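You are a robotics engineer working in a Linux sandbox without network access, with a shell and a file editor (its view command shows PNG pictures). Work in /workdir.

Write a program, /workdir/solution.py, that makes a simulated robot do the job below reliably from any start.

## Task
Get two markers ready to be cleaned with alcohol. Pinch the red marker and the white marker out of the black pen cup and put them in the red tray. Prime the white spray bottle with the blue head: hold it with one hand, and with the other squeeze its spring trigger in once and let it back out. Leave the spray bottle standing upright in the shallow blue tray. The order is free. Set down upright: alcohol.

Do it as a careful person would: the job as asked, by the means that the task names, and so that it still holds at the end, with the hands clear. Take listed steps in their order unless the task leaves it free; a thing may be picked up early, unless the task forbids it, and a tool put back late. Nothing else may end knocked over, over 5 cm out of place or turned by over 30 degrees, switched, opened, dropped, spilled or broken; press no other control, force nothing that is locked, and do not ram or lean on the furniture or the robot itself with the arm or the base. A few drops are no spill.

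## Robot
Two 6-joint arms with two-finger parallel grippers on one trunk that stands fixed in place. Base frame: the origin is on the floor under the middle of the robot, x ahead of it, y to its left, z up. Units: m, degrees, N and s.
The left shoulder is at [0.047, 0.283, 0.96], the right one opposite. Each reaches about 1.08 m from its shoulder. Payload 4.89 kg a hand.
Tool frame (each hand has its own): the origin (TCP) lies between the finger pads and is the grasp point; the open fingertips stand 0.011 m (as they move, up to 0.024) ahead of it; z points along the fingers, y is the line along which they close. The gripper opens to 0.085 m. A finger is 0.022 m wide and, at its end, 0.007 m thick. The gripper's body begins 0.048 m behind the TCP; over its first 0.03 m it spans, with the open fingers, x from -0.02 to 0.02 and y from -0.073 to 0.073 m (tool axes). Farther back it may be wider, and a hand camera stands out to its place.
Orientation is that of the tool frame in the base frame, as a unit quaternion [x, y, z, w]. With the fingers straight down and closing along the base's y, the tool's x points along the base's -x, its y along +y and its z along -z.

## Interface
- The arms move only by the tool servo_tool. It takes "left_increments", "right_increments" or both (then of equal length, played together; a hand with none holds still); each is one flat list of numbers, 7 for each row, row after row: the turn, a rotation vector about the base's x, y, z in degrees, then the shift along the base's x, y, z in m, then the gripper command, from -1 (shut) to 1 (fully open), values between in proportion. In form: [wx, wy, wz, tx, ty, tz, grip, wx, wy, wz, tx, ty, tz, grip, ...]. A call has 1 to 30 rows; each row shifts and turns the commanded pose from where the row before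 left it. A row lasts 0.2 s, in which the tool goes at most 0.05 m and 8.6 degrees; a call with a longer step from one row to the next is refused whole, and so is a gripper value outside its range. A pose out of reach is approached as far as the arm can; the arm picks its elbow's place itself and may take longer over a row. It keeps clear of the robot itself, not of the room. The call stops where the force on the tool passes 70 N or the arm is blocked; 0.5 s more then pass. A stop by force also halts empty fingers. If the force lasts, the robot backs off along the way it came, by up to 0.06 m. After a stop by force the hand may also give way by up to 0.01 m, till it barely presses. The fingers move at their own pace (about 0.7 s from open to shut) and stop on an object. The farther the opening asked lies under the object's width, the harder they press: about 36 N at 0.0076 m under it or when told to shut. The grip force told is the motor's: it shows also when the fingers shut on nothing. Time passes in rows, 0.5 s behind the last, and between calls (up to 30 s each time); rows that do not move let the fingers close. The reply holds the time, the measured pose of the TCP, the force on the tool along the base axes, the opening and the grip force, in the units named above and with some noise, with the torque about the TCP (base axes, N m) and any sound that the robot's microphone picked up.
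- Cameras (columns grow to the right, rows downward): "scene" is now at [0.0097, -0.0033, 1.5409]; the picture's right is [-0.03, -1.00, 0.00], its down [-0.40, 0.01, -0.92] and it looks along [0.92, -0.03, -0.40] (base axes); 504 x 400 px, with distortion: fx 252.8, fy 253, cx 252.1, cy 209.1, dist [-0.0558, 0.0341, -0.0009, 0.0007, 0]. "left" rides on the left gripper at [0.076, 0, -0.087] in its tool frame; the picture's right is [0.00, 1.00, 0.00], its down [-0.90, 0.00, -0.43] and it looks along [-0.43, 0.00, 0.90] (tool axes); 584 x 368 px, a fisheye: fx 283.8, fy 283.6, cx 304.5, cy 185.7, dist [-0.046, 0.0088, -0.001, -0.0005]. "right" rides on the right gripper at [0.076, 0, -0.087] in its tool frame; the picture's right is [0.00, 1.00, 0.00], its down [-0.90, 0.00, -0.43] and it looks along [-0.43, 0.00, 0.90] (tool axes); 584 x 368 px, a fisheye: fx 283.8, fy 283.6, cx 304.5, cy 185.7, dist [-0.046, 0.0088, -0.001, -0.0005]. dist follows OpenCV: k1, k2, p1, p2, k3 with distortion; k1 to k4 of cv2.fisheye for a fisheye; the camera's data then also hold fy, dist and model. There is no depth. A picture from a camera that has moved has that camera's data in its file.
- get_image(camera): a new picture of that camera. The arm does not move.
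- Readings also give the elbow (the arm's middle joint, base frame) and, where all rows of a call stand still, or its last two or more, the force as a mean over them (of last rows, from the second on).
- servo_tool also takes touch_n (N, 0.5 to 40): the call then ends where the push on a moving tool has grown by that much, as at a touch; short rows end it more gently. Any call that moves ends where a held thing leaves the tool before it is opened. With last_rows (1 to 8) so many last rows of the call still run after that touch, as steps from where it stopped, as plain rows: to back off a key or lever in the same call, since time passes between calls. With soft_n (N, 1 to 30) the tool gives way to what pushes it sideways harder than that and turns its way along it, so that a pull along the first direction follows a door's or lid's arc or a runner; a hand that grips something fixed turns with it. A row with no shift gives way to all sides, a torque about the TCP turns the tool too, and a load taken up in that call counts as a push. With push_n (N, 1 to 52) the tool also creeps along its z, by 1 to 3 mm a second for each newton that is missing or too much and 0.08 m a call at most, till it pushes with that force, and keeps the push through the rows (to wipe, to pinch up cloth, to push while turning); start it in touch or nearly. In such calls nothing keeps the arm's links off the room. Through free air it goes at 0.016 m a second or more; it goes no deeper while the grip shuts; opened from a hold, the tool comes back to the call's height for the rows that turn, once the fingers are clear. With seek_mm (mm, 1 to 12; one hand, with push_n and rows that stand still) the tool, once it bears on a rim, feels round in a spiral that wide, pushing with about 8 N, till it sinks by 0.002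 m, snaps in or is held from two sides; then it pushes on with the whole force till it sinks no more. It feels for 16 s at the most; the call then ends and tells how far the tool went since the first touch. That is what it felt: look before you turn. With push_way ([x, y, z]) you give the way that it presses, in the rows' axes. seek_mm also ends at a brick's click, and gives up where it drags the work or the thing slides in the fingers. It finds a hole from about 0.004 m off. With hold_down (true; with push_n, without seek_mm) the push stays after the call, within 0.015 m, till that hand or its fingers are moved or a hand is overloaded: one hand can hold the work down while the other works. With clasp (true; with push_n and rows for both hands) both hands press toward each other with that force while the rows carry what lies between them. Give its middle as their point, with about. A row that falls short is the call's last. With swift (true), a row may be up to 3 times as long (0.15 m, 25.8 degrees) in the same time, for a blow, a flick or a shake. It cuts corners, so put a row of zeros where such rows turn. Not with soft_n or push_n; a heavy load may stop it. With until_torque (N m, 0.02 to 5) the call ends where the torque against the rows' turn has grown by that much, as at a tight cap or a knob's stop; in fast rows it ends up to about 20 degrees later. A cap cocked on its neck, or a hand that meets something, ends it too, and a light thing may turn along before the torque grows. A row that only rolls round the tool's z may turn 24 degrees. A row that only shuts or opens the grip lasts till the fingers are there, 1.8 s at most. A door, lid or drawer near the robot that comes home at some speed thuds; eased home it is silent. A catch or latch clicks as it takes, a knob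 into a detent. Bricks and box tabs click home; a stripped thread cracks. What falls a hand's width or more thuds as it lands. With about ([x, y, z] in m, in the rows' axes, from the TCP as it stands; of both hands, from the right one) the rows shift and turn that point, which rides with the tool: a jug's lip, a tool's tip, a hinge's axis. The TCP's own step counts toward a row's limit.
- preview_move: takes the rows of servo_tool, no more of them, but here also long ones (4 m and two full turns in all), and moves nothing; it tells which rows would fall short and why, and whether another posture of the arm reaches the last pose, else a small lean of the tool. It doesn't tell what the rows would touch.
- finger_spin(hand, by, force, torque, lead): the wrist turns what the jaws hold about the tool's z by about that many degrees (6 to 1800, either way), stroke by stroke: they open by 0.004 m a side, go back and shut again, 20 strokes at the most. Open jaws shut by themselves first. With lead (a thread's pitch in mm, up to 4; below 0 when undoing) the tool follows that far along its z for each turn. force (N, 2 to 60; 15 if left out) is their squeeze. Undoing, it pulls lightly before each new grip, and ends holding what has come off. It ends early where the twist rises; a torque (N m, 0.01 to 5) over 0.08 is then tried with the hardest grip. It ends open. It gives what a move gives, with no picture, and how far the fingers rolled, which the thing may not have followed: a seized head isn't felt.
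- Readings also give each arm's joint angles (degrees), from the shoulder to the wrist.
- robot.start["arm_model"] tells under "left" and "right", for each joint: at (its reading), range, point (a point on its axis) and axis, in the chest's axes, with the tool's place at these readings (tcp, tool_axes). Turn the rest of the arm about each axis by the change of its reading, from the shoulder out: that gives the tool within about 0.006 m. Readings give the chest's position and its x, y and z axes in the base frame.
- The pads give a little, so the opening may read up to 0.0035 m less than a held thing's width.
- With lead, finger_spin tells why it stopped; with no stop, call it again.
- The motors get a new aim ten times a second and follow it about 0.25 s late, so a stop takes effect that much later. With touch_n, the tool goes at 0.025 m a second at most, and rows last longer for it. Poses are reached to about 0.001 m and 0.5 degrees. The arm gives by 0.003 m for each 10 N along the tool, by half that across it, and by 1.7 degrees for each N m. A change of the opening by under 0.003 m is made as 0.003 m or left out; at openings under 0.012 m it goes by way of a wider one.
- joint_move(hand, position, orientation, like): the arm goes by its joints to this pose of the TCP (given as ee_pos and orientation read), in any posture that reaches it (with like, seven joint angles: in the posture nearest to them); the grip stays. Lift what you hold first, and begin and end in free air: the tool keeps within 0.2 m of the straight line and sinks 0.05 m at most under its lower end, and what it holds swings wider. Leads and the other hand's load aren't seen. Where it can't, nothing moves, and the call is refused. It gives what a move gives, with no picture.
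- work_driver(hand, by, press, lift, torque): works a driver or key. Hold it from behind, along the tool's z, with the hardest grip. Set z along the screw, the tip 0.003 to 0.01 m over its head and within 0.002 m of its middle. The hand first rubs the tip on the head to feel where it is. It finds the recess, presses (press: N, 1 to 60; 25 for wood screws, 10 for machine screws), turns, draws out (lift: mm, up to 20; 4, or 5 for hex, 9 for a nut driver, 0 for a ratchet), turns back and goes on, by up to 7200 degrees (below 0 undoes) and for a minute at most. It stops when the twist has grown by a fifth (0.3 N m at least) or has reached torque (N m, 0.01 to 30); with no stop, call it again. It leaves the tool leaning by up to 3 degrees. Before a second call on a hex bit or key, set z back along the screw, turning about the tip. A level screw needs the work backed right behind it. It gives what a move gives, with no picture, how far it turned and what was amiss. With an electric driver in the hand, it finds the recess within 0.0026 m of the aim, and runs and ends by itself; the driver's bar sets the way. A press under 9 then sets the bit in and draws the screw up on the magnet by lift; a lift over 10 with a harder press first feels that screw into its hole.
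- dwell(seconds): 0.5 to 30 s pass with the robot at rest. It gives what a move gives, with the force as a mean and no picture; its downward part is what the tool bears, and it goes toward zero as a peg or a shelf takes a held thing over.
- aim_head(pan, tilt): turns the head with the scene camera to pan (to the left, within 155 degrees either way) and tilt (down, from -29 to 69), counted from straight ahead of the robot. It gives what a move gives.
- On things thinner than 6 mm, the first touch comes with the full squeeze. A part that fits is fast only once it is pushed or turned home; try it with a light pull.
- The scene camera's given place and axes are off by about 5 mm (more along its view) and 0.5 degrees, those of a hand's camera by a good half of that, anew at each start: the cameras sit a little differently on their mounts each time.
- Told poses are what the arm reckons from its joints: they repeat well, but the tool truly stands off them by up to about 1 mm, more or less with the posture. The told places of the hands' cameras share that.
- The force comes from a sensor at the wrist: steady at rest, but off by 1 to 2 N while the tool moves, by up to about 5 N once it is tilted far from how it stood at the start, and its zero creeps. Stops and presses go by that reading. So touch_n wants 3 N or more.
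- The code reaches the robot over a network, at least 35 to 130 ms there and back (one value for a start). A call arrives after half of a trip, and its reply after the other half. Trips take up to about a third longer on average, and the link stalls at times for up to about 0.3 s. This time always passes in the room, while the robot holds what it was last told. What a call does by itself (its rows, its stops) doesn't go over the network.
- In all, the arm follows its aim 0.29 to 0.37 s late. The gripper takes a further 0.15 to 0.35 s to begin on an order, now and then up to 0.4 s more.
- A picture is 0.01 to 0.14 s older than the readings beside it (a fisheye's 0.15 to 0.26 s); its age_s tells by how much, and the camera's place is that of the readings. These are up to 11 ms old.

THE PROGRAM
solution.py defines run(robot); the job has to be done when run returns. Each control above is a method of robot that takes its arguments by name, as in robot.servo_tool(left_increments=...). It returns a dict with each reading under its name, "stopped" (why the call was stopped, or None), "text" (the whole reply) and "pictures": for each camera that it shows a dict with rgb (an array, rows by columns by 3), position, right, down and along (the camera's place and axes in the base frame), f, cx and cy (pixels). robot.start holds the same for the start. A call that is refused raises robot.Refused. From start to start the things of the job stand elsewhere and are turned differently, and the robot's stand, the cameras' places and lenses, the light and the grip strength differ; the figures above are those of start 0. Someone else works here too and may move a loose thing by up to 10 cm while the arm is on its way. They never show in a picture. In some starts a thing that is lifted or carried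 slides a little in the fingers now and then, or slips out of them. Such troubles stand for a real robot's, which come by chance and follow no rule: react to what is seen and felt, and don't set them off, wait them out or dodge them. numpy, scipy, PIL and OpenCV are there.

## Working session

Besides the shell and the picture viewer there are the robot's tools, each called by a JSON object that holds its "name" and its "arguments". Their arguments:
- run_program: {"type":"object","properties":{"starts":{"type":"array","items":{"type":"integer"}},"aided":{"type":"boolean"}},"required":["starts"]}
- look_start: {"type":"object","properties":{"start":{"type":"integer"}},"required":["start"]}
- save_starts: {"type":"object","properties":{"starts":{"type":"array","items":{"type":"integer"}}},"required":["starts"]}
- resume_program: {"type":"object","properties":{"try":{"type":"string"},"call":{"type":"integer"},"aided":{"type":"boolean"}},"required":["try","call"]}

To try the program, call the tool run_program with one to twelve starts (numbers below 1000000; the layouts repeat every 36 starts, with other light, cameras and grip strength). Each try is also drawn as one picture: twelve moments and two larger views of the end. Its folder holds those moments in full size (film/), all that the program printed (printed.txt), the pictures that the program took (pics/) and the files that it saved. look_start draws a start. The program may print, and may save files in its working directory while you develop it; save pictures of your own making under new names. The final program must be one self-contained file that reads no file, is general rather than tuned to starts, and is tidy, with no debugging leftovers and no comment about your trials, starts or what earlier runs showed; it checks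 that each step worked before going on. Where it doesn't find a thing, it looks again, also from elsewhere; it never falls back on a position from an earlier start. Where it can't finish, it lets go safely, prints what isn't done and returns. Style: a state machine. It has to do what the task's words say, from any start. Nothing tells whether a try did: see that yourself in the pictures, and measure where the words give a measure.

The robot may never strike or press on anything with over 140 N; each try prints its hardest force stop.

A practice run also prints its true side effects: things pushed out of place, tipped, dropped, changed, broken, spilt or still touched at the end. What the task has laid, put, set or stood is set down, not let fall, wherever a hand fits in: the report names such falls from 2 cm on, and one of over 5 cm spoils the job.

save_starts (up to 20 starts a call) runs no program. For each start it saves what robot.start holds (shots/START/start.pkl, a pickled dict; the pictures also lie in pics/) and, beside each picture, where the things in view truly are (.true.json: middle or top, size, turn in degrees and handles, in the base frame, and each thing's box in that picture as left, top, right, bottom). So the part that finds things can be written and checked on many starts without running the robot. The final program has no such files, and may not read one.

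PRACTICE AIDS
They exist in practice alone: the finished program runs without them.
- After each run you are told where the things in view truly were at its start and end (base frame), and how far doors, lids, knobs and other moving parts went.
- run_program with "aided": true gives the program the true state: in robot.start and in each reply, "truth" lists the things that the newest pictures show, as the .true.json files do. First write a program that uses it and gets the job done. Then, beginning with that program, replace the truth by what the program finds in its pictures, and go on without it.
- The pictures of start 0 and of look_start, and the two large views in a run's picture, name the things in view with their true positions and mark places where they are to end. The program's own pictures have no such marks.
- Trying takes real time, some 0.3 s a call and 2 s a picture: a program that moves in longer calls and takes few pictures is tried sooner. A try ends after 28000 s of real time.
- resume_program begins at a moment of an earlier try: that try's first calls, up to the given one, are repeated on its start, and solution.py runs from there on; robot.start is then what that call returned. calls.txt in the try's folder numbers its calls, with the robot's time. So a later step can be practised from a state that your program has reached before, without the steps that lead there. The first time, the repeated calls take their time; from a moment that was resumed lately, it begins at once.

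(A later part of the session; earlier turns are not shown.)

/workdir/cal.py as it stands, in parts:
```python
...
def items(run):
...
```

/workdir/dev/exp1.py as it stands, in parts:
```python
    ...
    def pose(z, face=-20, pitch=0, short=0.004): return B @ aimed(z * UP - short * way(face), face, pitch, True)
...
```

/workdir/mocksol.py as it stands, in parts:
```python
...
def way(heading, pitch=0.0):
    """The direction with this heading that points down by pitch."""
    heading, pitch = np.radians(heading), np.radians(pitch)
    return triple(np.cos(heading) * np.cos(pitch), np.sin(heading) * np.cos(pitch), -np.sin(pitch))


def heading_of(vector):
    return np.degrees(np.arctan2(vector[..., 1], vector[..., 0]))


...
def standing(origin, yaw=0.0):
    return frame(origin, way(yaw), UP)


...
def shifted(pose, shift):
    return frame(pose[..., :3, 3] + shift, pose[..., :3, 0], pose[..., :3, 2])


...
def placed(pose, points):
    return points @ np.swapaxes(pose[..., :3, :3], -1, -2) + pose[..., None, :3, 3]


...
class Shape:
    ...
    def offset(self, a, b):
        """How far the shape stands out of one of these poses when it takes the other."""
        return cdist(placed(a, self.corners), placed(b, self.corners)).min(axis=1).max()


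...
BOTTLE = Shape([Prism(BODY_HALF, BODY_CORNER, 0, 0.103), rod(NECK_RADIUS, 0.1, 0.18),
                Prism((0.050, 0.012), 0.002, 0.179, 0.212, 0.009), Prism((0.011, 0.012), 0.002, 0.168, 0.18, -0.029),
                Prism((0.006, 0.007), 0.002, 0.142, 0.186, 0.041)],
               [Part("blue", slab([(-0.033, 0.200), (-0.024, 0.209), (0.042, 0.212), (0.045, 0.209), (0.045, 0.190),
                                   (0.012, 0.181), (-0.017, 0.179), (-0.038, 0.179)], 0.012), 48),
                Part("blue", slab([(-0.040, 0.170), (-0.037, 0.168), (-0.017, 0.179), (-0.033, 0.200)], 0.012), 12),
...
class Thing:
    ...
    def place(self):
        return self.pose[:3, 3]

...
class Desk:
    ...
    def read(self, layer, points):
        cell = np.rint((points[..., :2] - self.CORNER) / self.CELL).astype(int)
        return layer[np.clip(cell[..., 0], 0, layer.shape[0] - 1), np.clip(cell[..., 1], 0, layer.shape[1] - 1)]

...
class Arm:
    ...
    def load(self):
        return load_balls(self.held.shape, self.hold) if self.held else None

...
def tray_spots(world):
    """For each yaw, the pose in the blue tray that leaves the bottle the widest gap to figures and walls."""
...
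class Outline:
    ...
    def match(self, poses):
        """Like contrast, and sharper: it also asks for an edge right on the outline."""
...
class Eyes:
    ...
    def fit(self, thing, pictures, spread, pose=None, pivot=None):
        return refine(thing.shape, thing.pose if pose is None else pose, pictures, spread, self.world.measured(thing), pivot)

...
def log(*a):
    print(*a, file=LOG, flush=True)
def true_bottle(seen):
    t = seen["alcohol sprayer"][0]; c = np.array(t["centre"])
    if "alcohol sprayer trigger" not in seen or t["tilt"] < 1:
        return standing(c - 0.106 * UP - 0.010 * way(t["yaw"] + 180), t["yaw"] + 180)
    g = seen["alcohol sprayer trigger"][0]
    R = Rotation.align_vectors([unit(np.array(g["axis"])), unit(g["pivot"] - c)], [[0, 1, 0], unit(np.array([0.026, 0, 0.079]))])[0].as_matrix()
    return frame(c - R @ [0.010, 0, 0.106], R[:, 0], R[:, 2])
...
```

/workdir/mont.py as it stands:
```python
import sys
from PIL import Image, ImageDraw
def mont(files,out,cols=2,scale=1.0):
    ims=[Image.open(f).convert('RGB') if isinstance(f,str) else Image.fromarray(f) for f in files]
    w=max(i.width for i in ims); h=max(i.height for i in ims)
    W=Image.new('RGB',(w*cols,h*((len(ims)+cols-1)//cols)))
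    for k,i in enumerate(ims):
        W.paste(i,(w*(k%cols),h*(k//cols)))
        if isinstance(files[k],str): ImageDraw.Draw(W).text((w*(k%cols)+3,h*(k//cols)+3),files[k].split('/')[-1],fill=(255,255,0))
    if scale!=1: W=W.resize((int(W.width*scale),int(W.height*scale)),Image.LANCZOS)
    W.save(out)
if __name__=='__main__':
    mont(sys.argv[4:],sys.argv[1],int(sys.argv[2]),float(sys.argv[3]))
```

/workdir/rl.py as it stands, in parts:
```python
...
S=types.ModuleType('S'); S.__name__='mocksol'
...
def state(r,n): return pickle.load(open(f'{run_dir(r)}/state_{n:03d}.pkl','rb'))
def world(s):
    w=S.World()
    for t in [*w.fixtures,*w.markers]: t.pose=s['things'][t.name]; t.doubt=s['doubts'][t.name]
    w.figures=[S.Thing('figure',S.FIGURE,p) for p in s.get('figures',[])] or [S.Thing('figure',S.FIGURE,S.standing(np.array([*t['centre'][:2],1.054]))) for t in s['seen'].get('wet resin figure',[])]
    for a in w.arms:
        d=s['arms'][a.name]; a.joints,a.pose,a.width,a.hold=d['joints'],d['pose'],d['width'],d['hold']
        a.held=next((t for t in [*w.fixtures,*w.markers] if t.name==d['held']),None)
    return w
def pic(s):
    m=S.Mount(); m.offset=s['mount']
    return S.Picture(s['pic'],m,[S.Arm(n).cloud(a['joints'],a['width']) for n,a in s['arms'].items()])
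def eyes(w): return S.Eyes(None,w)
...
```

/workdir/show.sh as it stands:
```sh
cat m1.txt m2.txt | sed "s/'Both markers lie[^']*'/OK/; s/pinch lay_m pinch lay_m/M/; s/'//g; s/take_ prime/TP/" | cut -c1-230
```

```bash
cd /workdir && cat dev/logged.py dev/watch.py dev/tail.py; ls dev; sed -n 1,400p runs/012_start18/log.txt | grep -n -A45 "== stand_bottle" | cut -c1-220 | head -120
```

```text
# ---- development only
import pickle, json
LOG = open("log.txt", "w") if __name__ != "mocksol" else None
def log(*a):
    print(*a, file=LOG, flush=True)
def true_bottle(seen):
    t = seen["alcohol sprayer"][0]; c = np.array(t["centre"])
    if "alcohol sprayer trigger" not in seen or t["tilt"] < 1:
        return standing(c - 0.106 * UP - 0.010 * way(t["yaw"] + 180), t["yaw"] + 180)
    g = seen["alcohol sprayer trigger"][0]
    R = Rotation.align_vectors([unit(np.array(g["axis"])), unit(g["pivot"] - c)], [[0, 1, 0], unit(np.array([0.026, 0, 0.079]))])[0].as_matrix()
    return frame(c - R @ [0.010, 0, 0.106], R[:, 0], R[:, 2])
class Logged:
    def __init__(s, robot):
        s._r = robot; s.start = robot.start; s.Refused = robot.Refused; s.n = 0; s.truth = robot.start.get("truth"); s.prev = set(); s.seen = {}; s.world = None
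        s.keep(s.truth)
    def keep(s, truth):
        by = {}
        for t in truth or []:
            if "top" in t and not any("centre" in u and u["name"] == t["name"] for u in truth): t = dict(t, centre=t["top"])
            if "centre" in t: by.setdefault(t["name"], []).append(t)
        for k, v in by.items():
            if len(v) >= len(s.seen.get(k, [])) or k not in ("marker pen", "wet resin figure"): s.seen[k] = v
            else:
                old = list(s.seen[k])
                for t in v:
                    i = int(np.argmin([np.linalg.norm(np.subtract(u["centre"], t["centre"])) for u in old])); old.pop(i)
                s.seen[k] = v + old
    def __getattr__(s, name):
        f = getattr(s._r, name)
        def call(**kw):
            r = s.reply = f(**kw); s.n += 1
            s.truth = r.get("truth"); s.keep(s.truth)
            line_ = f"  [{s.n}] {name} " + (kw.get("camera", "") if name == "get_image" else f"t={r['t']} {[(k[0], len(v) // 7) for k, v in kw.items() if k.endswith('increments')]} L{r['left_ee_pos']} {r['left_grip_width']}/{r['left_grip_force']} R{r['right_ee_pos']} {r['right_grip_width']}/{r['right_grip_force']} {(r['stopped'] or '').split(';')[0]}")
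            ch = []
            held = [a for a in s.world.arms if a.held] if s.world else []
            for t in s.truth or []:
                if "centre" not in t: continue
                key = (t["name"], tuple(t["centre"]), t.get("yaw"), t.get("tilt"), t.get("now"))
                if key not in s.prev and "trigger" not in t["name"] or (t.get("now") or 0) > 1:
                    ch.append(f"{t['name'][:9]} {t['centre']} y{t.get('yaw')} t{t.get('tilt')} {t.get('now', '')}")
                s.prev.add(key)
            if held and name != "get_image" and s.seen:
                a = held[0]; R = Rotation.from_quat(r[a.name + "_orientation"]).as_matrix(); p = np.array(r[a.name + "_ee_pos"])
                mid = (a.hold @ [0.010, 0, 0.106, 1] if a.held.shape is BOTTLE else a.hold[:, 3])[:3]
                rel = min(((np.array(t["centre"]) - p) @ R - mid for t in s.seen["alcohol sprayer" if a.held.shape is BOTTLE else "marker pen"]), key=np.linalg.norm)
                ch.append(f"HOLD {np.rint(rel * 1000).astype(int).tolist()} F{r[a.name + '_wrist_force']}")
            log(line_ + ("\n        " + " | ".join(ch) if ch else ""))
            extra = [l for l in r.get("text", "").split("\n") if "sound" in l or "heard" in l or "micro" in l]
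            if extra: log("        TEXT", extra, [k for k in r if "left" not in k and "right" not in k])
            return r
        return call
# ---- development only: what the eyes measure, against the truth where it is told
def true_of(seen, thing, w):
    if not seen: return None
    try:
        def foot(t, z=DESK): return standing(np.array([*t["centre"][:2], z]), t["yaw"])
        if thing is w.bottle: return true_bottle(seen)
        if thing is w.red_tray: return foot(seen["red tray"][0])
        if thing is w.blue_tray: return foot(seen["drip tray"][0])
        if thing is w.cup: return standing(foot(seen["pen cup"][0])[:3, 3])
        t = min(seen["marker pen" if thing in w.markers else "wet resin figure"], key=lambda t: np.linalg.norm(t["centre"] - thing.place))
        if thing in w.markers: return shifted(thing.pose, np.array(t["centre"]) - thing.place)
        return foot(t, DESK + TRAY_FLOOR)
    except Exception as e: return None
_Eyes = Eyes
class Eyes(_Eyes):
    def tell(s, what, thing, fit=None):
        if thing.pose is None: return log("  *", what, thing.name, "none")
        t = true_of(s.robot.seen, thing, s.world); e = ""
        if t is not None: e = f"ERR {np.rint(1000 * (thing.place - t[:3, 3])).astype(int).tolist()} off {1000 * thing.shape.offset(thing.pose, t):.0f}"
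        log("  *", what, thing.name, thing.place.round(3).tolist(), f"z{thing.pose[:3, 2].round(2).tolist()} y{heading_of(thing.pose[:3, 0]):.0f}", f"{fit.score:.2f}/{fit.shown:.2f}" if fit else "-", e)
    def shoot(s, camera):
        picture = super().shoot(camera); w = s.world
        pickle.dump(dict(n=s.robot.n, camera=camera, truth=s.robot.truth, pic=s.robot.reply["pictures"][camera], seen=s.robot.seen, mount=picture.mount.offset, figures=[f.pose for f in w.figures],
                         arms={a.name: dict(joints=a.joints, pose=a.pose, width=a.width, held=a.held and a.held.name, hold=a.hold) for a in w.arms},
                         things={t.name: t.pose for t in [*w.fixtures, *w.markers]}, doubts={t.name: t.doubt for t in [*w.fixtures, *w.markers]}), open(f"state_{s.robot.n:03d}.pkl", "wb"))
        return picture
    def map_desk(s, pictures):
        super().map_desk(pictures); d = s.world.desk
        np.savez_compressed("desk.npz", top=d.beyond < 0, bare=d.room > 0)
    def fit(s, *a, **k):
        s.last = super().fit(*a, **k); s.all = getattr(s, "all", []) + [s.last]; return s.last
    def find(s, *a, **k):
        s.found = super().find(*a, **k); return s.found
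    def locate(s, thing, pictures): super().locate(thing, pictures); s.tell("locate", thing, s.found)
    def measure(s, thing, pictures):
        super().measure(thing, pictures); s.tell("measure", thing, s.found)
        if thing is s.world.blue_tray:
            for f in s.world.figures: s.tell("measure", f, s.fit(f, pictures, ROUND))
    def has_moved(s, thing, pictures, tolerance):
        r = super().has_moved(thing, pictures, tolerance)
        if r or tolerance < 0.03: log("  * moved?", thing.name, r, f"{s.last.score:.2f}/{s.last.shown:.2f} d{1000 * apart(s.last.pose, thing.pose)[0]:.0f}")
        return r
    def measure_hold(s, arm, pictures):
        s.all = []; r = super().measure_hold(arm, pictures); best = max(s.all[:-1], key=lambda f: f.score * f.shown ** 0.5)
        s.tell(f"hold slide {1000 * r:.0f} here {s.last.score:.2f} best-off {1000 * arm.held.shape.offset(best.pose, arm.held.pose):.0f} dist {[round(float(np.linalg.norm(p.position - arm.held.middle)), 2) for p in pictures]}", arm.held, best)
        return r


def run(robot):
    import time
    job = Job(Logged(robot))
    job.driver.robot.world = job.world
    for state in State:
        name = state.name.lower()
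        if hasattr(job, name):
            def wrap(f, name=name):
                def g():
                    log("==", name); t = time.process_time()
                    try: return f()
                    except Setback as e: log("SETBACK", e); log("   LAST", job.driver.robot.reply.get("text", "").replace("\n", " / ")[:1500]); raise
                    finally: log("   cpu %.1f" % (time.process_time() - t))
                return g
            setattr(job, name, wrap(getattr(job, name)))
    job.run()
    return job
exp1.py
logged.py
tail.py
truth_eyes.py
watch.py
236:== stand_bottle
237-  [126] servo_tool t=358.9 [('l', 18)] L[0.3974, 0.0435, 1.3152] 0.0851/0.1 R[0.6042, 0.0144, 1.1652] 0.0499/37.7 
238-        HOLD [0, -1, 0] F[-3.1, -1.4, -5.9]
239-  [127] servo_tool t=361.7 [('r', 10)] L[0.3976, 0.0435, 1.3152] 0.0851/0.1 R[0.6789, -0.0794, 1.1952] 0.0499/37.3 
240-        alcohol s [0.691, -0.066, 1.226] y-135.0 t3  | HOLD [0, -1, 0] F[-2.7, -0.9, -5.8]
241-  [128] servo_tool t=364.7 [('r', 11)] L[0.3975, 0.0434, 1.3152] 0.0851/0.0 R[0.6449, -0.2212, 1.1936] 0.0499/37.6 
242-        alcohol s [0.656, -0.207, 1.224] y-129.0 t3  | HOLD [-1, 0, 0] F[-2.3, -1.1, -5.9]
243-  [129] get_image left
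244-        alcohol s [0.656, -0.207, 1.225] y-129.0 t3 
245-  [130] servo_tool t=368.2 [('l', 12)] L[0.6006, -0.0173, 1.2024] 0.0851/0.1 R[0.6451, -0.2211, 1.1941] 0.0499/37.7 
246-        HOLD [0, 0, 0] F[-2.4, -1.0, -6.0]
247-  [131] get_image left
248-  [132] get_image right
249-  * hold slide 0 here 0.46 best-off 10 dist [0.46, 0.29, 0.11] spray bottle [0.65, -0.215, 1.119] z[-0.0, 0.0, 1.0] y51 0.50/0.76 ERR [-3, -4, 0] off 6
250-  * moved? blue tray False 0.74/0.53 d5
251-  [133] servo_tool t=374.5 [('r', 12)] L[0.6005, -0.0173, 1.2025] 0.0851/0.0 R[0.6445, -0.2217, 1.1487] 0.0499/37.4 stopped in row 12 (right hand): the force on the tool changed by as much as was asked
252-        alcohol s [0.655, -0.208, 1.179] y-129.0 t3  | HOLD [-1, -1, 0] F[-2.8, -1.2, -4.9]
253-SETBACK the spray bottle touched something above the floor of the blue tray
254-   LAST t: 374.5 / left_ee_pos: [0.6005, -0.0173, 1.2025] / left_orientation: [0.559, -0.43, 0.561, 0.432] / left_wrist_force: [3.9, -1.0, 5.4] / left_moment: [0.8, 0.26, -0.63] / left_grip_width: 0.0851 / left_grip_
255-   cpu 6.6
256-== recover
257-  [134] servo_tool t=378.2 [('r', 14)] L[0.6006, -0.0173, 1.2025] 0.0851/0.1 R[0.6451, -0.2216, 1.2083] 0.0499/37.2 
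258-        alcohol s [0.656, -0.208, 1.239] y-129.0 t3  | HOLD [0, 0, 0] F[-2.7, -1.7, -6.2]
259-   cpu 0.0
260-== survey
261-  [135] servo_tool t=383.5 [('l', 22)] L[0.5469, 0.4113, 1.5306] 0.0851/0.0 R[0.6452, -0.2215, 1.2082] 0.0499/37.2 
262-        alcohol s [0.656, -0.207, 1.239] y-129.0 t3  | HOLD [0, -1, 0] F[-2.8, -1.3, -6.0]
263-  [136] aim_head t=384.6 [] L[0.5471, 0.4111, 1.5306] 0.0851/0.1 R[0.6452, -0.2216, 1.2083] 0.0499/37.3 
264-        HOLD [0, 0, 0] F[-2.9, -1.7, -6.1]
265-  [137] get_image scene
266-  * locate blue tray [0.651, -0.245, 1.05] z[0.0, 0.0, 1.0] y156 0.89/0.83 ERR [5, -7, 0] off 9
267-   cpu 0.5
268-== put_aside
269-  [138] servo_tool t=390.3 [('l', 21)] L[0.5528, -0.0393, 1.2525] 0.0851/0.1 R[0.6452, -0.2217, 1.2083] 0.0499/37.6 
270-        HOLD [0, 0, 0] F[-2.7, -1.4, -6.0]
271-  [139] get_image left
272-  [140] servo_tool t=394.2 [('l', 13)] L[0.4802, -0.1124, 1.2519] 0.0851/0.1 R[0.6452, -0.2216, 1.2082] 0.0499/37.6 
273-        HOLD [0, 0, 0] F[-2.7, -1.4, -6.4]
274-  [141] get_image left
275-  [142] get_image right
276-  * hold slide 0 here 0.52 best-off 7 dist [0.29, 0.29, 0.11] spray bottle [0.65, -0.215, 1.133] z[-0.0, -0.01, 1.0] y51 0.55/0.77 ERR [-4, -4, 1] off 7
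277-  [143] servo_tool t=402.7 [('l', 23)] L[0.5473, 0.4119, 1.5312] 0.0851/0.1 R[0.6452, -0.2215, 1.2083] 0.0499/37.1 
278-        HOLD [0, -1, 0] F[-2.9, -0.8, -6.1]
279-  [144] servo_tool t=407.3 [('r', 19)] L[0.5474, 0.4119, 1.5311] 0.0851/0.2 R[0.6506, -0.5551, 1.2351] 0.0203/1.9 stopped in row 18 (right hand): the held thing left the tool
280-        alcohol s [0.823, -0.444, 1.087] y-153.0 t83  | HOLD [-151, -108, 184] F[-3.9, -2.1, -2.2]
281-        TEXT ['heard: thud'] ['stopped', 'text', 't', 'chest position', 'chest axes', 'head pan, tilt', 'heard', 'truth', 'pictures']
```

```bash
cd /workdir && cat ev10.py; cat > ev11.py <<'E'
from rl import *
import os,sys
for d in sorted(glob.glob('runs/01[12]_start*')):
    r=os.path.basename(d); L=open(d+'/log.txt').read().split('\n'); st=None; pics=[]
    for l in L:
        if l.startswith('=='): st=l[3:]; pics=[]
        m=re.match(r'  \[(\d+)\] get_image',l)
        if m: pics.append(int(m.group(1)))
        if l.startswith('  * hold') and st=='stand_bottle' and len(pics)==3:
            ss=[state(r,n) for n in pics]; w=world(ss[-1]); P=[pic(s) for s in ss]; e=eyes(w); b=w.bottle; arm=next(a for a in w.arms if a.held)
            T=S.true_bottle(ss[-1]['seen']); tt=ss[-1]['seen']['drip tray'][0]
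            tr=np.array(tt['centre'][:2])
            f1=e.fit(b,P,S.FREE,pivot=S.standing(arm.pose[:3,3]))
            f2=e.fit(b,P[:2],S.FREE,pivot=S.standing(arm.pose[:3,3]))
            ft=e.fit(w.blue_tray,P[:2],S.FLAT/2)
            mm=lambda v:np.rint(np.array(v)*1000).astype(int).tolist()
            poses,gaps=S.tray_spots(w)
            i=np.argmin([S.BOTTLE.offset(S.shifted(p,[0,0,b.place[2]-p[2,3]]),b.pose) for p in poses])
            figs=[mm(min((f.place[:2]-np.array(t['centre'][:2]) for t in ss[-1]['seen']['wet resin figure']),key=np.linalg.norm)) for f in w.figures]
            print(r,'gap %.0f max %.0f'%(1000*gaps[i],1000*gaps.max()),'tilt',ss[-1]['seen']['alcohol sprayer'][0]['tilt'],'nom',mm(b.place-T[:3,3]),'fit3',mm(f1.pose[:3,3]-T[:3,3]),'%.2f'%f1.score,'fit2',mm(f2.pose[:3,3]-T[:3,3]),'tray',mm(w.blue_tray.place[:2]-tr),'refit',mm(ft.pose[:2,3]-tr),'figs',figs)
E
python3 ev11.py
```

```text
"""hold measurement with subsets of the pictures"""
from rl import *
import sys, os
def groups(run):
    ns=[]
    for l in open(run+'/log.txt'):
        m=re.match(r'\s+\[(\d+)\] get_image (\w+)',l)
        if m: ns.append(int(m.group(1)))
        if '* hold slide' in l: yield ns[-(l.split('dist ')[1].split(']')[0].count(',')+1):], l
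def truth(s,thing):
    if thing.shape is S.BOTTLE: return S.true_bottle(s['seen'])
    t=min(s['seen']['marker pen'],key=lambda t:np.linalg.norm(t['centre']-thing.place)); return S.shifted(thing.pose,np.array(t['centre'])-thing.place)
if __name__=='__main__':
  out=[]
  for run in sorted(glob.glob('runs/012_*'))[int(sys.argv[1])::2]:
    r=os.path.basename(run)
    for ns,l in groups(run):
        ss=[state(r,n) for n in ns]; ps=[pic(s) for s in ss]
        sets={'side':ps[:1]} if len(ps)==1 else {'own':ps[2:],'s1+own':[ps[0],ps[2]],'all':ps}
        for name,P in sets.items():
            for slide in (0,0.03):
                w=world(ss[-1]); a=next(a for a in w.arms if a.held); th=a.held; t=truth(ss[-1],th)
                if th.shape.offset(t,th.pose)>0.012 and slide: continue
                th.pose=S.shifted(th.pose,slide*th.pose[:3,2]); a.hold=np.linalg.inv(a.pose)@th.pose; e0=th.shape.offset(t,th.pose)
                e=eyes(w); fits=[]; f0=e.fit
                e.fit=lambda *x,**k: fits.append(f0(*x,**k)) or fits[-1]
                d=e.measure_hold(a,P); best=max(fits[:-1],key=lambda f:f.score*f.shown**.5)
                out.append(dict(r=r,n=ns[-1],what=th.name,set=name,slide=slide,e0=e0,d=d,e=th.shape.offset(t,th.pose),here=fits[-1].score,best=best.score,shown=best.shown,ebest=th.shape.offset(t,best.pose),flipped=a.flipped,
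                   foot=[(np.linalg.inv(a.pose)[:3,:3]@(x[:3,3]-t[:3,3])) for x in (fits[-1].pose,best.pose,world(ss[-1]).things()[0].pose)]))
  pickle.dump(out,open(f'R{sys.argv[1]}.pkl','wb'))
012_start17 gap 9 max 9 tilt 2 nom [3, 0, -1] fit3 [1, -5, 3] 0.57 fit2 [0, -5, 3] tray [-1, 1] refit [5, -4] figs [[0, 0], [1, 1]]
012_start18 gap 8 max 9 tilt 3 nom [-3, -4, 0] fit3 [2, 4, 2] 0.49 fit2 [5, -3, 2] tray [2, 2] refit [4, -3] figs [[0, -1], [-2, 1]]
012_start19 gap 8 max 8 tilt 3 nom [-4, 1, -1] fit3 [4, -4, -1] 0.59 fit2 [4, -6, -1] tray [-1, 0] refit [2, 3] figs [[-1, 0], [-1, 0]]
012_start2 gap 9 max 9 tilt 0 nom [-3, -2, 4] fit3 [2, -3, 0] 0.62 fit2 [3, -5, 0] tray [-2, -1] refit [1, 2] figs [[0, -2], [-1, -1]]
012_start21 gap 8 max 8 tilt 2 nom [-2, -2, 0] fit3 [4, -1, 0] 0.63 fit2 [5, -4, 0] tray [-1, 0] refit [1, 1] figs [[0, -1], [-1, -1]]
012_start22 gap 8 max 9 tilt 3 nom [5, 0, 0] fit3 [2, -4, 0] 0.56 fit2 [3, -6, 0] tray [-3, 0] refit [1, 0] figs [[-2, 1], [-2, -2]]
012_start22 gap 8 max 8 tilt 0 nom [-1, 1, 0] fit3 [-1, -3, -1] 0.52 fit2 [0, -6, -2] tray [-2, 1] refit [2, -2] figs [[-1, 0], [-1, 0]]
012_start48 gap 9 max 9 tilt 0 nom [0, 0, -1] fit3 [0, -7, 0] 0.53 fit2 [-5, -10, 2] tray [1, 1] refit [1, -4] figs [[2, -2], [0, 0]]
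012_start49 gap 8 max 8 tilt 2 nom [1, -1, 0] fit3 [0, 5, -1] 0.54 fit2 [1, 5, -1] tray [0, 1] refit [-1, -1] figs [[1, 0], [1, -1]]
012_start55 gap 8 max 8 tilt 0 nom [1, 0, 0] fit3 [4, -5, 5] 0.60 fit2 [3, -6, 5] tray [-2, 0] refit [6, -7] figs [[-1, 0], [0, 0]]
012_start56 gap 8 max 8 tilt 1 nom [2, 0, 0] fit3 [2, -8, -1] 0.60 fit2 [2, -8, 0] tray [-2, 1] refit [2, -1] figs [[0, 0], [0, -1]]
```

```bash
cd /workdir && cat > ev12.py <<'E'
from rl import *
import os,sys
mm=lambda v:np.rint(np.array(v)*1000).astype(int).tolist()
for d in sorted(glob.glob('runs/01[012]_start*')+glob.glob('runs/00[789]_start*')):
    r=os.path.basename(d); last=None
    for f in sorted(glob.glob(d+'/state_*.pkl')):
        s=pickle.load(open(f,'rb'))
        for n,a in s['arms'].items():
            if a['held']=='spray bottle' and s['truth'] and any('trigger' in t['name'] for t in s['truth']):
                T=S.true_bottle(s['seen']); N=a['pose']@a['hold']
                tl=s['seen']['alcohol sprayer'][0]['tilt']
                g=np.linalg.inv(a['hold']); face=S.heading_of(g[:3,2]); fz=S.way(S.heading_of(a['pose'][:3,2])); fy=np.cross(S.UP,fz)
                short=-(g[:3,3]@S.way(face)); pitch=-np.degrees(np.arcsin(g[2,2]))
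                df=T[:3,3]-N[:3,3]; dg=S.placed(T,np.array([[0,0,g[2,3]]]))[0]-S.placed(N,np.array([[0,0,g[2,3]]]))[0]
                line=f"h{g[2,3]*1000:.0f} face{face:.0f} short{short*1000:.0f} pitch{pitch:.0f} tilt{tl} lean fwd {np.degrees(T[:3,2]@fz):.1f} side {np.degrees(T[:3,2]@fy):.1f} foot {mm([df@fz,df@fy,df[2]])} atgrip {mm([dg@fz,dg@fy,dg[2]])} yaw {S.heading_of(T[:3,0])-S.heading_of(N[:3,0]):.0f}"
                key=(round(g[2,3],3),round(face),tl)
                if key!=last: print(r,s['n'],n[0],line)
                last=key
E
python3 ev12.py
```

```text
008_start0 85 r h77 face180 short8 pitch10 tilt0 lean fwd 0.0 side 0.0 foot [0, 0, -1] atgrip [0, 0, -1] yaw -0
008_start0 94 r h78 face-180 short7 pitch10 tilt0 lean fwd 0.0 side 0.0 foot [0, 0, 0] atgrip [0, 0, 0] yaw -0
008_start0 102 r h78 face-180 short7 pitch10 tilt1 lean fwd 1.5 side -0.8 foot [-1, 1, 1] atgrip [0, 0, 1] yaw 0
008_start0 111 r h78 face-179 short7 pitch9 tilt1 lean fwd 1.1 side 0.1 foot [0, 0, 0] atgrip [0, 0, 0] yaw 0
008_start14 81 r h77 face180 short8 pitch10 tilt0 lean fwd 0.0 side 0.0 foot [1, -1, -1] atgrip [1, -1, -1] yaw 0
008_start14 90 r h78 face180 short9 pitch10 tilt0 lean fwd 0.0 side 0.0 foot [0, 1, 0] atgrip [0, 1, 0] yaw -0
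008_start14 96 r h78 face-180 short9 pitch10 tilt0 lean fwd 0.0 side 0.0 foot [0, 0, 0] atgrip [0, 0, 0] yaw 0
008_start14 98 r h78 face-180 short9 pitch10 tilt2 lean fwd 2.1 side -0.5 foot [-3, 0, 0] atgrip [0, 0, 0] yaw 0
008_start14 105 r h78 face-180 short9 pitch10 tilt3 lean fwd 2.9 side -0.5 foot [-4, 0, 0] atgrip [0, 0, 0] yaw 0
008_start14 107 r h77 face180 short8 pitch8 tilt3 lean fwd 2.9 side -0.5 foot [0, 0, 0] atgrip [0, 0, 0] yaw 0
008_start15 83 r h77 face180 short8 pitch10 tilt0 lean fwd 0.0 side 0.0 foot [1, 0, 0] atgrip [1, 0, 0] yaw -0
008_start15 92 r h77 face-180 short9 pitch10 tilt0 lean fwd 0.0 side 0.0 foot [-1, -1, 1] atgrip [-1, 0, 1] yaw -0
008_start15 100 r h77 face-180 short8 pitch10 tilt1 lean fwd 1.6 side -0.9 foot [-2, 1, -1] atgrip [0, 1, -1] yaw 1
008_start15 125 r h77 face-90 short8 pitch28 tilt0 lean fwd 0.0 side 0.0 foot [1, -1, 0] atgrip [1, -1, 0] yaw -0
008_start15 131 r h77 face-90 short9 pitch28 tilt1 lean fwd -0.3 side -0.3 foot [0, 1, -4] atgrip [-1, 0, -4] yaw 0
008_start15 133 r h81 face-90 short8 pitch28 tilt1 lean fwd -0.7 side -0.5 foot [2, 1, 0] atgrip [1, 0, 0] yaw 0
008_start16 85 l h77 face180 short8 pitch10 tilt0 lean fwd 0.0 side 0.0 foot [0, 1, 0] atgrip [0, 1, 0] yaw -0
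008_start16 93 l h77 face-180 short8 pitch10 tilt0 lean fwd 0.0 side 0.0 foot [0, 0, 0] atgrip [0, 0, 0] yaw 0
008_start16 99 l h77 face180 short8 pitch10 tilt0 lean fwd 0.0 side 0.0 foot [0, 0, 0] atgrip [0, 0, 0] yaw 0
008_start16 101 l h77 face180 short8 pitch10 tilt3 lean fwd 3.5 side 0.7 foot [-5, 0, 0] atgrip [0, 0, -1] yaw -1
008_start16 103 l h77 face180 short8 pitch10 tilt4 lean fwd 4.5 side 0.7 foot [-6, -2, 1] atgrip [0, -1, 1] yaw -1
008_start16 124 r h77 face-90 short8 pitch10 tilt1 lean fwd 0.6 side -0.6 foot [0, 0, 0] atgrip [0, -1, 0] yaw -0
008_start16 129 r h77 face-90 short8 pitch10 tilt0 lean fwd 0.0 side 0.0 foot [0, 0, 0] atgrip [0, 0, 0] yaw 0
008_start3 90 r h77 face0 short8 pitch10 tilt0 lean fwd 0.0 side 0.0 foot [0, 0, -1] atgrip [0, 0, -1] yaw -1
008_start3 96 r h77 face1 short8 pitch10 tilt0 lean fwd 0.0 side 0.0 foot [0, 0, 0] atgrip [0, 0, 0] yaw -0
008_start3 98 r h77 face1 short8 pitch10 tilt2 lean fwd -2.1 side -0.4 foot [2, -1, 0] atgrip [-1, 0, 0] yaw 1
008_start3 122 r h77 face-90 short8 pitch38 tilt0 lean fwd 0.0 side 0.0 foot [2, 0, 0] atgrip [1, 0, 0] yaw 1
008_start3 127 r h77 face-91 short9 pitch38 tilt0 lean fwd 0.0 side 0.0 foot [0, 0, 0] atgrip [0, 0, 0] yaw -0
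008_start5 82 r h77 face180 short14 pitch28 tilt1 lean fwd 0.4 side 0.8 foot [2, -1, -1] atgrip [3, 0, -1] yaw -0
008_start5 104 r h77 face180 short8 pitch10 tilt0 lean fwd 0.0 side 0.0 foot [1, -1, -1] atgrip [1, -2, -1] yaw -1
008_start5 113 r h78 face-179 short9 pitch10 tilt0 lean fwd 0.0 side 0.0 foot [-1, 0, 1] atgrip [-1, 1, 1] yaw -0
008_start5 119 r h77 face-179 short8 pitch10 tilt0 lean fwd 0.0 side 0.0 foot [0, 0, 0] atgrip [0, 0, 0] yaw 0
008_start5 121 r h77 face-179 short8 pitch10 tilt2 lean fwd 1.9 side -0.5 foot [-1, 0, 0] atgrip [1, 0, 0] yaw 0
008_start5 123 r h77 face-179 short8 pitch10 tilt1 lean fwd 0.6 side 0.1 foot [1, 0, -6] atgrip [1, 0, -6] yaw 0
008_start5 144 r h77 face90 short8 pitch38 tilt0 lean fwd 0.0 side 0.0 foot [2, 2, -1] atgrip [2, 1, -1] yaw 0
008_start5 148 r h78 face90 short10 pitch38 tilt0 lean fwd 0.0 side 0.0 foot [0, 0, 0] atgrip [0, 0, 0] yaw -0
008_start5 150 r h77 face90 short10 pitch38 tilt0 lean fwd 0.0 side 0.0 foot [0, 0, 0] atgrip [0, 0, 0] yaw 0
008_start6 80 r h77 face-90 short8 pitch10 tilt0 lean fwd 0.0 side 0.0 foot [1, 0, 0] atgrip [1, -1, 0] yaw -1
008_start6 101 r h77 face180 short8 pitch10 tilt0 lean fwd 0.0 side 0.0 foot [1, 0, 0] atgrip [1, 0, 0] yaw 0
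008_start6 118 r h78 face180 short8 pitch10 tilt0 lean fwd 0.0 side 0.0 foot [0, 0, 0] atgrip [0, 0, 0] yaw 0
008_start6 120 r h78 face180 short8 pitch10 tilt1 lean fwd 1.0 side -0.6 foot [0, 1, 0] atgrip [0, 1, 0] yaw -0
008_start6 122 r h78 face180 short8 pitch10 tilt0 lean fwd 0.0 side 0.0 foot [1, 0, 0] atgrip [0, 1, 0] yaw 0
008_start6 143 r h77 face90 short8 pitch38 tilt0 lean fwd 0.0 side 0.0 foot [1, 1, 0] atgrip [1, 1, 0] yaw -1
008_start6 148 r h77 face91 short9 pitch38 tilt0 lean fwd 0.0 side 0.0 foot [0, -1, 0] atgrip [1, -1, 0] yaw -0
008_start7 89 l h77 face90 short8 pitch10 tilt0 lean fwd 0.0 side 0.0 foot [1, 1, 0] atgrip [1, 1, 0] yaw 0
008_start7 114 r h77 face180 short8 pitch10 tilt0 lean fwd 0.0 side 0.0 foot [1, 0, 1] atgrip [1, 1, 1] yaw -0
008_start7 122 r h76 face-180 short9 pitch10 tilt0 lean fwd 0.0 side 0.0 foot [1, -1, -1] atgrip [0, 0, -1] yaw -0
008_start7 128 r h77 face-180 short9 pitch10 tilt0 lean fwd 0.0 side 0.0 foot [0, 0, 0] atgrip [0, 0, 0] yaw 0
008_start7 130 r h77 face-180 short9 pitch10 tilt1 lean fwd 1.6 side -0.7 foot [-2, 0, 0] atgrip [-1, 0, 0] yaw 0
008_start7 132 r h77 face-180 short9 pitch10 tilt0 lean fwd 0.0 side 0.0 foot [0, 0, 0] atgrip [0, 0, 0] yaw 0
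008_start7 137 r h77 face-180 short9 pitch10 tilt1 lean fwd 0.9 side -0.5 foot [-1, 0, 0] atgrip [0, 0, 0] yaw 0
008_start7 139 r h77 face180 short9 pitch9 tilt1 lean fwd 0.9 side -0.5 foot [0, 0, 0] atgrip [0, 0, 0] yaw -0
008_start8 85 l h77 face90 short8 pitch10 tilt0 lean fwd 0.0 side 0.0 foot [0, 1, 1] atgrip [0, 1, 1] yaw 1
008_start8 109 r h77 face180 short8 pitch-0 tilt0 lean fwd 0.0 side 0.0 foot [2, 1, 0] atgrip [1, 1, 0] yaw 1
008_start8 115 r h77 face179 short9 pitch0 tilt0 lean fwd 0.0 side 0.0 foot [-1, 0, 0] atgrip [-1, 0, 0] yaw 0
008_start8 123 r h77 face179 short9 pitch0 tilt3 lean fwd 2.7 side -0.6 foot [-3, 0, -1] atgrip [0, 0, -1] yaw -0
008_start8 125 r h77 face179 short9 pitch0 tilt2 lean fwd 2.5 side -0.3 foot [-3, 0, 0] atgrip [0, 0, 0] yaw -0
008_start8 130 r h77 face179 short9 pitch0 tilt3 lean fwd 2.7 side -0.7 foot [-3, 0, 0] atgrip [0, 0, 0] yaw -0
008_start9 82 r h77 face-0 short8 pitch10 tilt0 lean fwd 0.0 side 0.0 foot [0, 0, 0] atgrip [0, 0, 0] yaw -0
008_start9 97 r h78 face0 short8 pitch10 tilt0 lean fwd 0.0 side 0.0 foot [0, 0, 0] atgrip [0, 0, 0] yaw 0
008_start9 99 r h78 face0 short8 pitch10 tilt2 lean fwd -1.5 side -1.0 foot [0, 1, 0] atgrip [-1, 0, 0] yaw 0
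008_start9 124 r h77 face90 short8 pitch28 tilt0 lean fwd 0.0 side 0.0 foot [-1, 0, 0] atgrip [-1, 0, 0] yaw 0
008_start9 130 r h78 face90 short7 pitch28 tilt0 lean fwd 0.0 side 0.0 foot [0, 1, 0] atgrip [1, 1, 0] yaw 0
008_start9 132 r h77 face90 short8 pitch28 tilt0 lean fwd 0.0 side 0.0 foot [0, 0, 0] atgrip [0, 0, 0] yaw 0
010_start38 82 r h75 face90 short8 pitch-0 tilt0 lean fwd 0.0 side 0.0 foot [0, 0, 0] atgrip [0, 1, 0] yaw 0
010_start38 103 r h75 face180 short8 pitch10 tilt0 lean fwd 0.0 side 0.0 foot [0, 0, 0] atgrip [1, 0, 0] yaw -0
010_start38 112 r h75 face-180 short9 pitch10 tilt0 lean fwd 0.0 side 0.0 foot [0, -1, 0] atgrip [0, -1, 0] yaw 0
010_start38 118 r h75 face180 short9 pitch10 tilt0 lean fwd 0.0 side 0.0 foot [0, 0, 0] atgrip [0, 0, 0] yaw 0
010_start38 120 r h75 face180 short9 pitch10 tilt3 lean fwd 2.9 side -0.5 foot [-3, -1, 1] atgrip [0, 0, 1] yaw 0
010_start38 129 r h74 face-180 short9 pitch7 tilt3 lean fwd 3.2 side 0.0 foot [0, 0, 0] atgrip [0, 0, 0] yaw 0
010_start40 85 l h137 face-165 short6 pitch14 tilt0 lean fwd 0.0 side 0.0 foot [0, -1, -1] atgrip [-1, -1, -1] yaw 9
010_start40 111 r h75 face180 short8 pitch-0 tilt0 lean fwd 0.0 side 0.0 foot [0, 1, 0] atgrip [0, 0, 0] yaw 0
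010_start40 125 r h75 face-180 short8 pitch0 tilt0 lean fwd 0.0 side 0.0 foot [-1, -1, 0] atgrip [-1, -1, 0] yaw 0
010_start40 127 r h75 face-180 short8 pitch0 tilt2 lean fwd 2.0 side -0.6 foot [-2, -1, 0] atgrip [1, -1, 0] yaw -0
010_start40 129 r h75 face-180 short8 pitch0 tilt3 lean fwd 2.4 side -0.1 foot [-3, 0, 0] atgrip [0, 0, 0] yaw -0
010_start40 136 r h74 face-180 short9 pitch-3 tilt3 lean fwd 2.9 side 0.1 foot [0, 0, 0] atgrip [0, 0, 0] yaw 0
010_start45 82 r h75 face-0 short8 pitch10 tilt0 lean fwd 0.0 side 0.0 foot [-1, 1, 0] atgrip [0, 1, 0] yaw 0
010_start45 99 r h75 face-0 short7 pitch10 tilt1 lean fwd -1.5 side -0.7 foot [2, 1, 0] atgrip [0, 1, -1] yaw -0
010_start45 122 r h75 face90 short8 pitch38 tilt0 lean fwd 0.0 side 0.0 foot [1, 1, -1] atgrip [1, 1, -1] yaw -1
010_start45 128 r h76 face91 short9 pitch38 tilt0 lean fwd 0.0 side 0.0 foot [1, 0, 0] atgrip [1, 1, 0] yaw 1
010_start45 130 r h76 face90 short10 pitch38 tilt0 lean fwd 0.0 side 0.0 foot [0, 0, 0] atgrip [0, 0, 0] yaw 0
010_start46 94 r h76 face0 short18 pitch10 tilt0 lean fwd 0.0 side 0.0 foot [0, 0, 0] atgrip [0, 0, 0] yaw -0
010_start46 100 r h75 face1 short18 pitch10 tilt0 lean fwd 0.0 side 0.0 foot [0, 0, 0] atgrip [0, 0, 0] yaw 0
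010_start46 102 r h75 face1 short18 pitch10 tilt3 lean fwd -3.5 side -1.0 foot [5, 0, -1] atgrip [1, 0, -1] yaw 0
010_start46 111 r h78 face0 short18 pitch14 tilt3 lean fwd -3.6 side -0.7 foot [0, 2, 0] atgrip [0, 1, 0] yaw -0
010_start47 83 l h137 face-90 short6 pitch12 tilt0 lean fwd 0.0 side 0.0 foot [1, 0, -1] atgrip [0, -1, -1] yaw -0
010_start47 105 l h75 face180 short8 pitch10 tilt0 lean fwd 0.0 side 0.0 foot [1, 0, 0] atgrip [1, 0, 0] yaw 0
010_start47 123 l h75 face180 short9 pitch10 tilt2 lean fwd 1.0 side 0.9 foot [1, 0, 0] atgrip [1, 0, 0] yaw -0
010_start47 125 l h75 face180 short9 pitch10 tilt1 lean fwd 1.0 side 0.5 foot [0, -1, 0] atgrip [1, 0, 0] yaw -0
010_start47 146 r h75 face-90 short8 pitch10 tilt1 lean fwd 1.2 side -0.6 foot [-2, 0, -19] atgrip [0, -1, -19] yaw 1
010_start47 150 r h94 face-91 short8 pitch9 tilt0 lean fwd 0.0 side 0.0 foot [5, 0, -13] atgrip [5, 0, -13] yaw 0
010_start47 152 r h107 face-91 short13 pitch9 tilt0 lean fwd 0.0 side 0.0 foot [0, 1, 0] atgrip [0, 1, 0] yaw 0
010_start49 87 l h137 face180 short12 pitch-0 tilt0 lean fwd 0.0 side 0.0 foot [0, 0, 0] atgrip [0, -1, 0] yaw 0
010_start49 111 r h75 face180 short8 pitch-0 tilt0 lean fwd 0.0 side 0.0 foot [0, -1, -1] atgrip [0, -1, -1] yaw 0
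010_start49 118 r h76 face180 short8 pitch-0 tilt0 lean fwd 0.0 side 0.0 foot [6, 1, -32] atgrip [7, 1, -32] yaw -1
010_start49 124 r h108 face-179 short15 pitch-1 tilt0 lean fwd 0.0 side 0.0 foot [0, 0, 0] atgrip [0, 0, 0] yaw 0
010_start49 135 r h108 face-180 short15 pitch-1 tilt0 lean fwd 0.0 side 0.0 foot [0, 0, 0] atgrip [0, 0, 0] yaw 0
010_start54 92 r h75 face-0 short9 pitch10 tilt0 lean fwd 0.0 side 0.0 foot [-1, 0, -1] atgrip [-1, 0, -1] yaw -1
010_start54 98 r h75 face1 short8 pitch10 tilt0 lean fwd 0.0 side 0.0 foot [0, 0, 0] atgrip [0, 0, 0] yaw 0
010_start54 100 r h75 face1 short8 pitch10 tilt2 lean fwd -2.0 side -0.8 foot [2, 2, -1] atgrip [0, 1, -1] yaw 0
010_start54 108 r h76 face0 short8 pitch12 tilt2 lean fwd -1.9 side -0.1 foot [0, 0, 0] atgrip [0, 0, 0] yaw 0
010_start57 84 r h75 face-90 short8 pitch-0 tilt0 lean fwd 0.0 side 0.0 foot [2, -1, -2] atgrip [2, 0, -2] yaw -0
010_start57 104 r h75 face-0 short8 pitch10 tilt0 lean fwd 0.0 side 0.0 foot [1, 1, 0] atgrip [1, 1, 0] yaw 0
010_start57 121 r h75 face0 short8 pitch10 tilt3 lean fwd -2.9 side -0.5 foot [3, 0, 0] atgrip [0, 0, 0] yaw 0
010_start57 130 r h76 face-0 short9 pitch13 tilt3 lean fwd -3.5 side 0.1 foot [0, 0, 0] atgrip [0, 0, 0] yaw 0
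011_start0 119 r h75 face180 short8 pitch-0 tilt0 lean fwd 0.0 side 0.0 foot [0, 0, 0] atgrip [0, 0, 0] yaw 0
011_start0 129 r h75 face180 short8 pitch-0 tilt2 lean fwd 2.7 side 0.0 foot [-4, -1, 0] atgrip [0, 0, 0] yaw -0
012_start17 122 r h75 face180 short8 pitch-0 tilt0 lean fwd 0.0 side 0.0 foot [0, 0, 1] atgrip [0, 0, 1] yaw -1
012_start17 132 r h75 face180 short8 pitch-0 tilt2 lean fwd 2.5 side 0.6 foot [-3, 0, 1] atgrip [0, 0, 1] yaw 0
012_start18 119 r h75 face-0 short8 pitch10 tilt1 lean fwd 0.1 side 0.2 foot [2, 1, 0] atgrip [2, 1, 0] yaw 1
012_start18 129 r h75 face-0 short8 pitch10 tilt3 lean fwd -2.7 side 0.7 foot [5, -1, 0] atgrip [2, 0, 0] yaw 0
012_start19 119 r h75 face0 short15 pitch28 tilt0 lean fwd 0.0 side 0.0 foot [-1, 0, 0] atgrip [-1, 0, 0] yaw 1
012_start19 163 r h75 face-0 short8 pitch-0 tilt3 lean fwd -3.9 side 0.0 foot [4, 0, 0] atgrip [0, 0, 0] yaw 0
012_start2 116 r h75 face90 short8 pitch-0 tilt0 lean fwd 0.0 side 0.0 foot [-1, 0, 0] atgrip [-1, 1, 0] yaw -2
012_start2 151 r h75 face180 short8 pitch10 tilt0 lean fwd 0.0 side 0.0 foot [2, 0, 1] atgrip [2, 0, 1] yaw -0
012_start21 119 r h75 face-90 short8 pitch-0 tilt0 lean fwd 0.0 side 0.0 foot [0, -1, 0] atgrip [0, 0, 0] yaw 3
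012_start21 156 r h75 face-0 short8 pitch10 tilt0 lean fwd 0.0 side 0.0 foot [1, 1, 1] atgrip [1, 1, 1] yaw 1
012_start21 166 r h75 face-0 short8 pitch10 tilt2 lean fwd -1.9 side -0.1 foot [3, 0, 0] atgrip [0, 0, 0] yaw 0
012_start22 124 r h75 face180 short18 pitch-0 tilt0 lean fwd 0.0 side 0.0 foot [0, 0, 0] atgrip [0, 0, 0] yaw 1
012_start22 134 r h75 face180 short18 pitch-0 tilt3 lean fwd 3.2 side -0.3 foot [-5, 1, 0] atgrip [-1, 1, 0] yaw 0
012_start22 189 r h75 face180 short8 pitch-0 tilt0 lean fwd 0.0 side 0.0 foot [2, 0, 0] atgrip [3, 0, 0] yaw -1
012_start47 115 l h137 face-90 short6 pitch12 tilt1 lean fwd 0.6 side 0.7 foot [-4, -4, -14] atgrip [-3, -2, -14] yaw -5
012_start48 124 r h75 face180 short21 pitch38 tilt0 lean fwd 0.0 side 0.0 foot [1, 0, 0] atgrip [1, 0, 0] yaw 1
012_start48 158 r h75 face180 short8 pitch10 tilt1 lean fwd -0.0 side -0.5 foot [2, -1, -1] atgrip [2, -1, -1] yaw -1
012_start48 167 r h75 face180 short8 pitch10 tilt2 lean fwd 2.4 side -0.7 foot [-2, 0, -1] atgrip [2, -1, -1] yaw -0
012_start48 200 r h137 face165 short6 pitch12 tilt0 lean fwd 0.0 side 0.0 foot [1, -1, 0] atgrip [1, -1, 0] yaw -8
012_start48 237 r h75 face90 short13 pitch38 tilt0 lean fwd 0.0 side 0.0 foot [1, 0, 0] atgrip [0, 0, 0] yaw -1
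012_start49 115 l h137 face180 short6 pitch14 tilt0 lean fwd 0.0 side 0.0 foot [0, 0, -1] atgrip [1, -1, -1] yaw -1
012_start49 152 l h75 face180 short8 pitch-0 tilt1 lean fwd 0.4 side -0.1 foot [-1, 1, -28] atgrip [-1, 1, -28] yaw -1
012_start49 154 l h105 face180 short6 pitch-1 tilt1 lean fwd -0.1 side 0.1 foot [4, 0, 2] atgrip [2, 0, 2] yaw -1
012_start49 191 l h75 face180 short8 pitch-0 tilt0 lean fwd 0.0 side 0.0 foot [1, 0, 0] atgrip [1, 0, 0] yaw -1
012_start49 201 l h75 face180 short8 pitch-0 tilt2 lean fwd 2.0 side -0.1 foot [-2, 0, 0] atgrip [1, 0, 0] yaw -0
012_start55 118 r h75 face0 short15 pitch28 tilt0 lean fwd 0.0 side 0.0 foot [-2, 0, -1] atgrip [-2, 0, -1] yaw 1
012_start55 151 r h75 face-0 short8 pitch-0 tilt1 lean fwd -1.1 side -0.6 foot [0, 0, 0] atgrip [-1, 0, 0] yaw 0
012_start55 201 r h75 face-0 short8 pitch-0 tilt0 lean fwd 0.0 side 0.0 foot [-1, 0, -1] atgrip [-1, 0, -1] yaw 0
012_start56 112 r h75 face0 short21 pitch38 tilt0 lean fwd 0.0 side 0.0 foot [-2, -1, -1] atgrip [-2, -1, -1] yaw -1
012_start56 156 r h75 face-0 short8 pitch-0 tilt1 lean fwd -0.5 side -0.0 foot [-2, -1, -1] atgrip [-3, -1, -1] yaw 0
```

```bash
cd /workdir && cat dev/truth_eyes.py; cat all.sh; cat ed.py
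```

```text
# ---- development only: perception from the true state
class Shot:
    def __init__(s, d): s.position = np.array(d["position"])
class Eyes:
    def __init__(s, robot, world):
        s.robot, s.world = robot, world
    def shoot(s, camera):
        return Shot(s.robot.get_image(camera=camera)["pictures"][camera])
    def true_pose(s, thing):
        seen = s.robot.seen; w = s.world
        def foot(t, z=DESK): return standing(np.array([*t["centre"][:2], z]), t["yaw"])
        if thing is w.bottle: return true_bottle(seen)
        if thing is w.red_tray: return foot(seen["red tray"][0])
        if thing is w.blue_tray: return foot(seen["drip tray"][0])
        if thing is w.cup: return foot(seen["pen cup"][0])
        ms = seen["marker pen"]
        if thing.doubt == SLIGHT and not thing.upright: return thing.pose
        ms = [t for t in ms if t["tilt"] < 5]
        d = np.array([-0.021, 0.012, 0]) @ standing(np.zeros(3), s.turn)[:3, :3].T
        return standing(np.array(max(ms, key=lambda t: np.dot(t["centre"], d) * (1 if thing.name[0] == "w" else -1))["centre"]))
    def map_desk(s, pictures):
        w = s.world; cup = s.true_pose(w.cup)[:3, 3]
        s.turn = turn = -45 if cup[1] < -0.2 else 0
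        P = (Desk.POINTS - cup) @ standing(np.zeros(3), turn)[:3, :3]
        top = (P[..., 0] > -0.29) & (P[..., 1] < 0.62) & (P[..., 0] < 0.9) & (P[..., 1] > -1.1)
        bare = top & (np.hypot(P[..., 0] - 0.21, P[..., 1] + 0.02) > 0.09) & (P[..., 0] < 0.5)
        w.desk = Desk(top, bare)
    def locate(s, thing, pictures): thing.pose, thing.doubt = s.true_pose(thing), ROUGH
    def measure(s, thing, pictures):
        log("   view", thing.name, [(round(float(np.linalg.norm(p.position - thing.middle)), 2), int(heading_of(thing.middle - p.position))) for p in pictures])
        thing.pose, thing.doubt = s.true_pose(thing), 0.0
        if thing is s.world.blue_tray:
            s.world.figures = [Thing("figure", FIGURE, standing(np.array([*t["centre"][:2], DESK + TRAY_FLOOR]))) for t in s.robot.seen["wet resin figure"]]
    def has_moved(s, thing, pictures, tolerance): return False
    def measure_hold(s, arm, pictures):
        d = arm.held.middle - pictures[0].position
        return 0.0
export OMP_NUM_THREADS=1; (python3 mock.py $(seq 0 17) > m1.txt & python3 mock.py $(seq 18 35) > m2.txt; wait); bash show.sh
class F:
    def __init__(s,p): s.p='/workdir/'+p; s.s=open(s.p).read()
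    def sub(s,old,new):
        assert s.s.count(old)==1,(s.s.count(old),old)
        s.s=s.s.replace(old,new); return s
    def cut(s,a,b,new):
        assert s.s.count(a)==1,(s.s.count(a),a)
        i=s.s.index(a); j=s.s.index(b,i) if b else len(s.s); s.s=s.s[:i]+new+s.s[j:]; return s
    def __enter__(s): return s
    def __exit__(s,t,*a):
        if t is None: open(s.p,'w').write(s.s)
```

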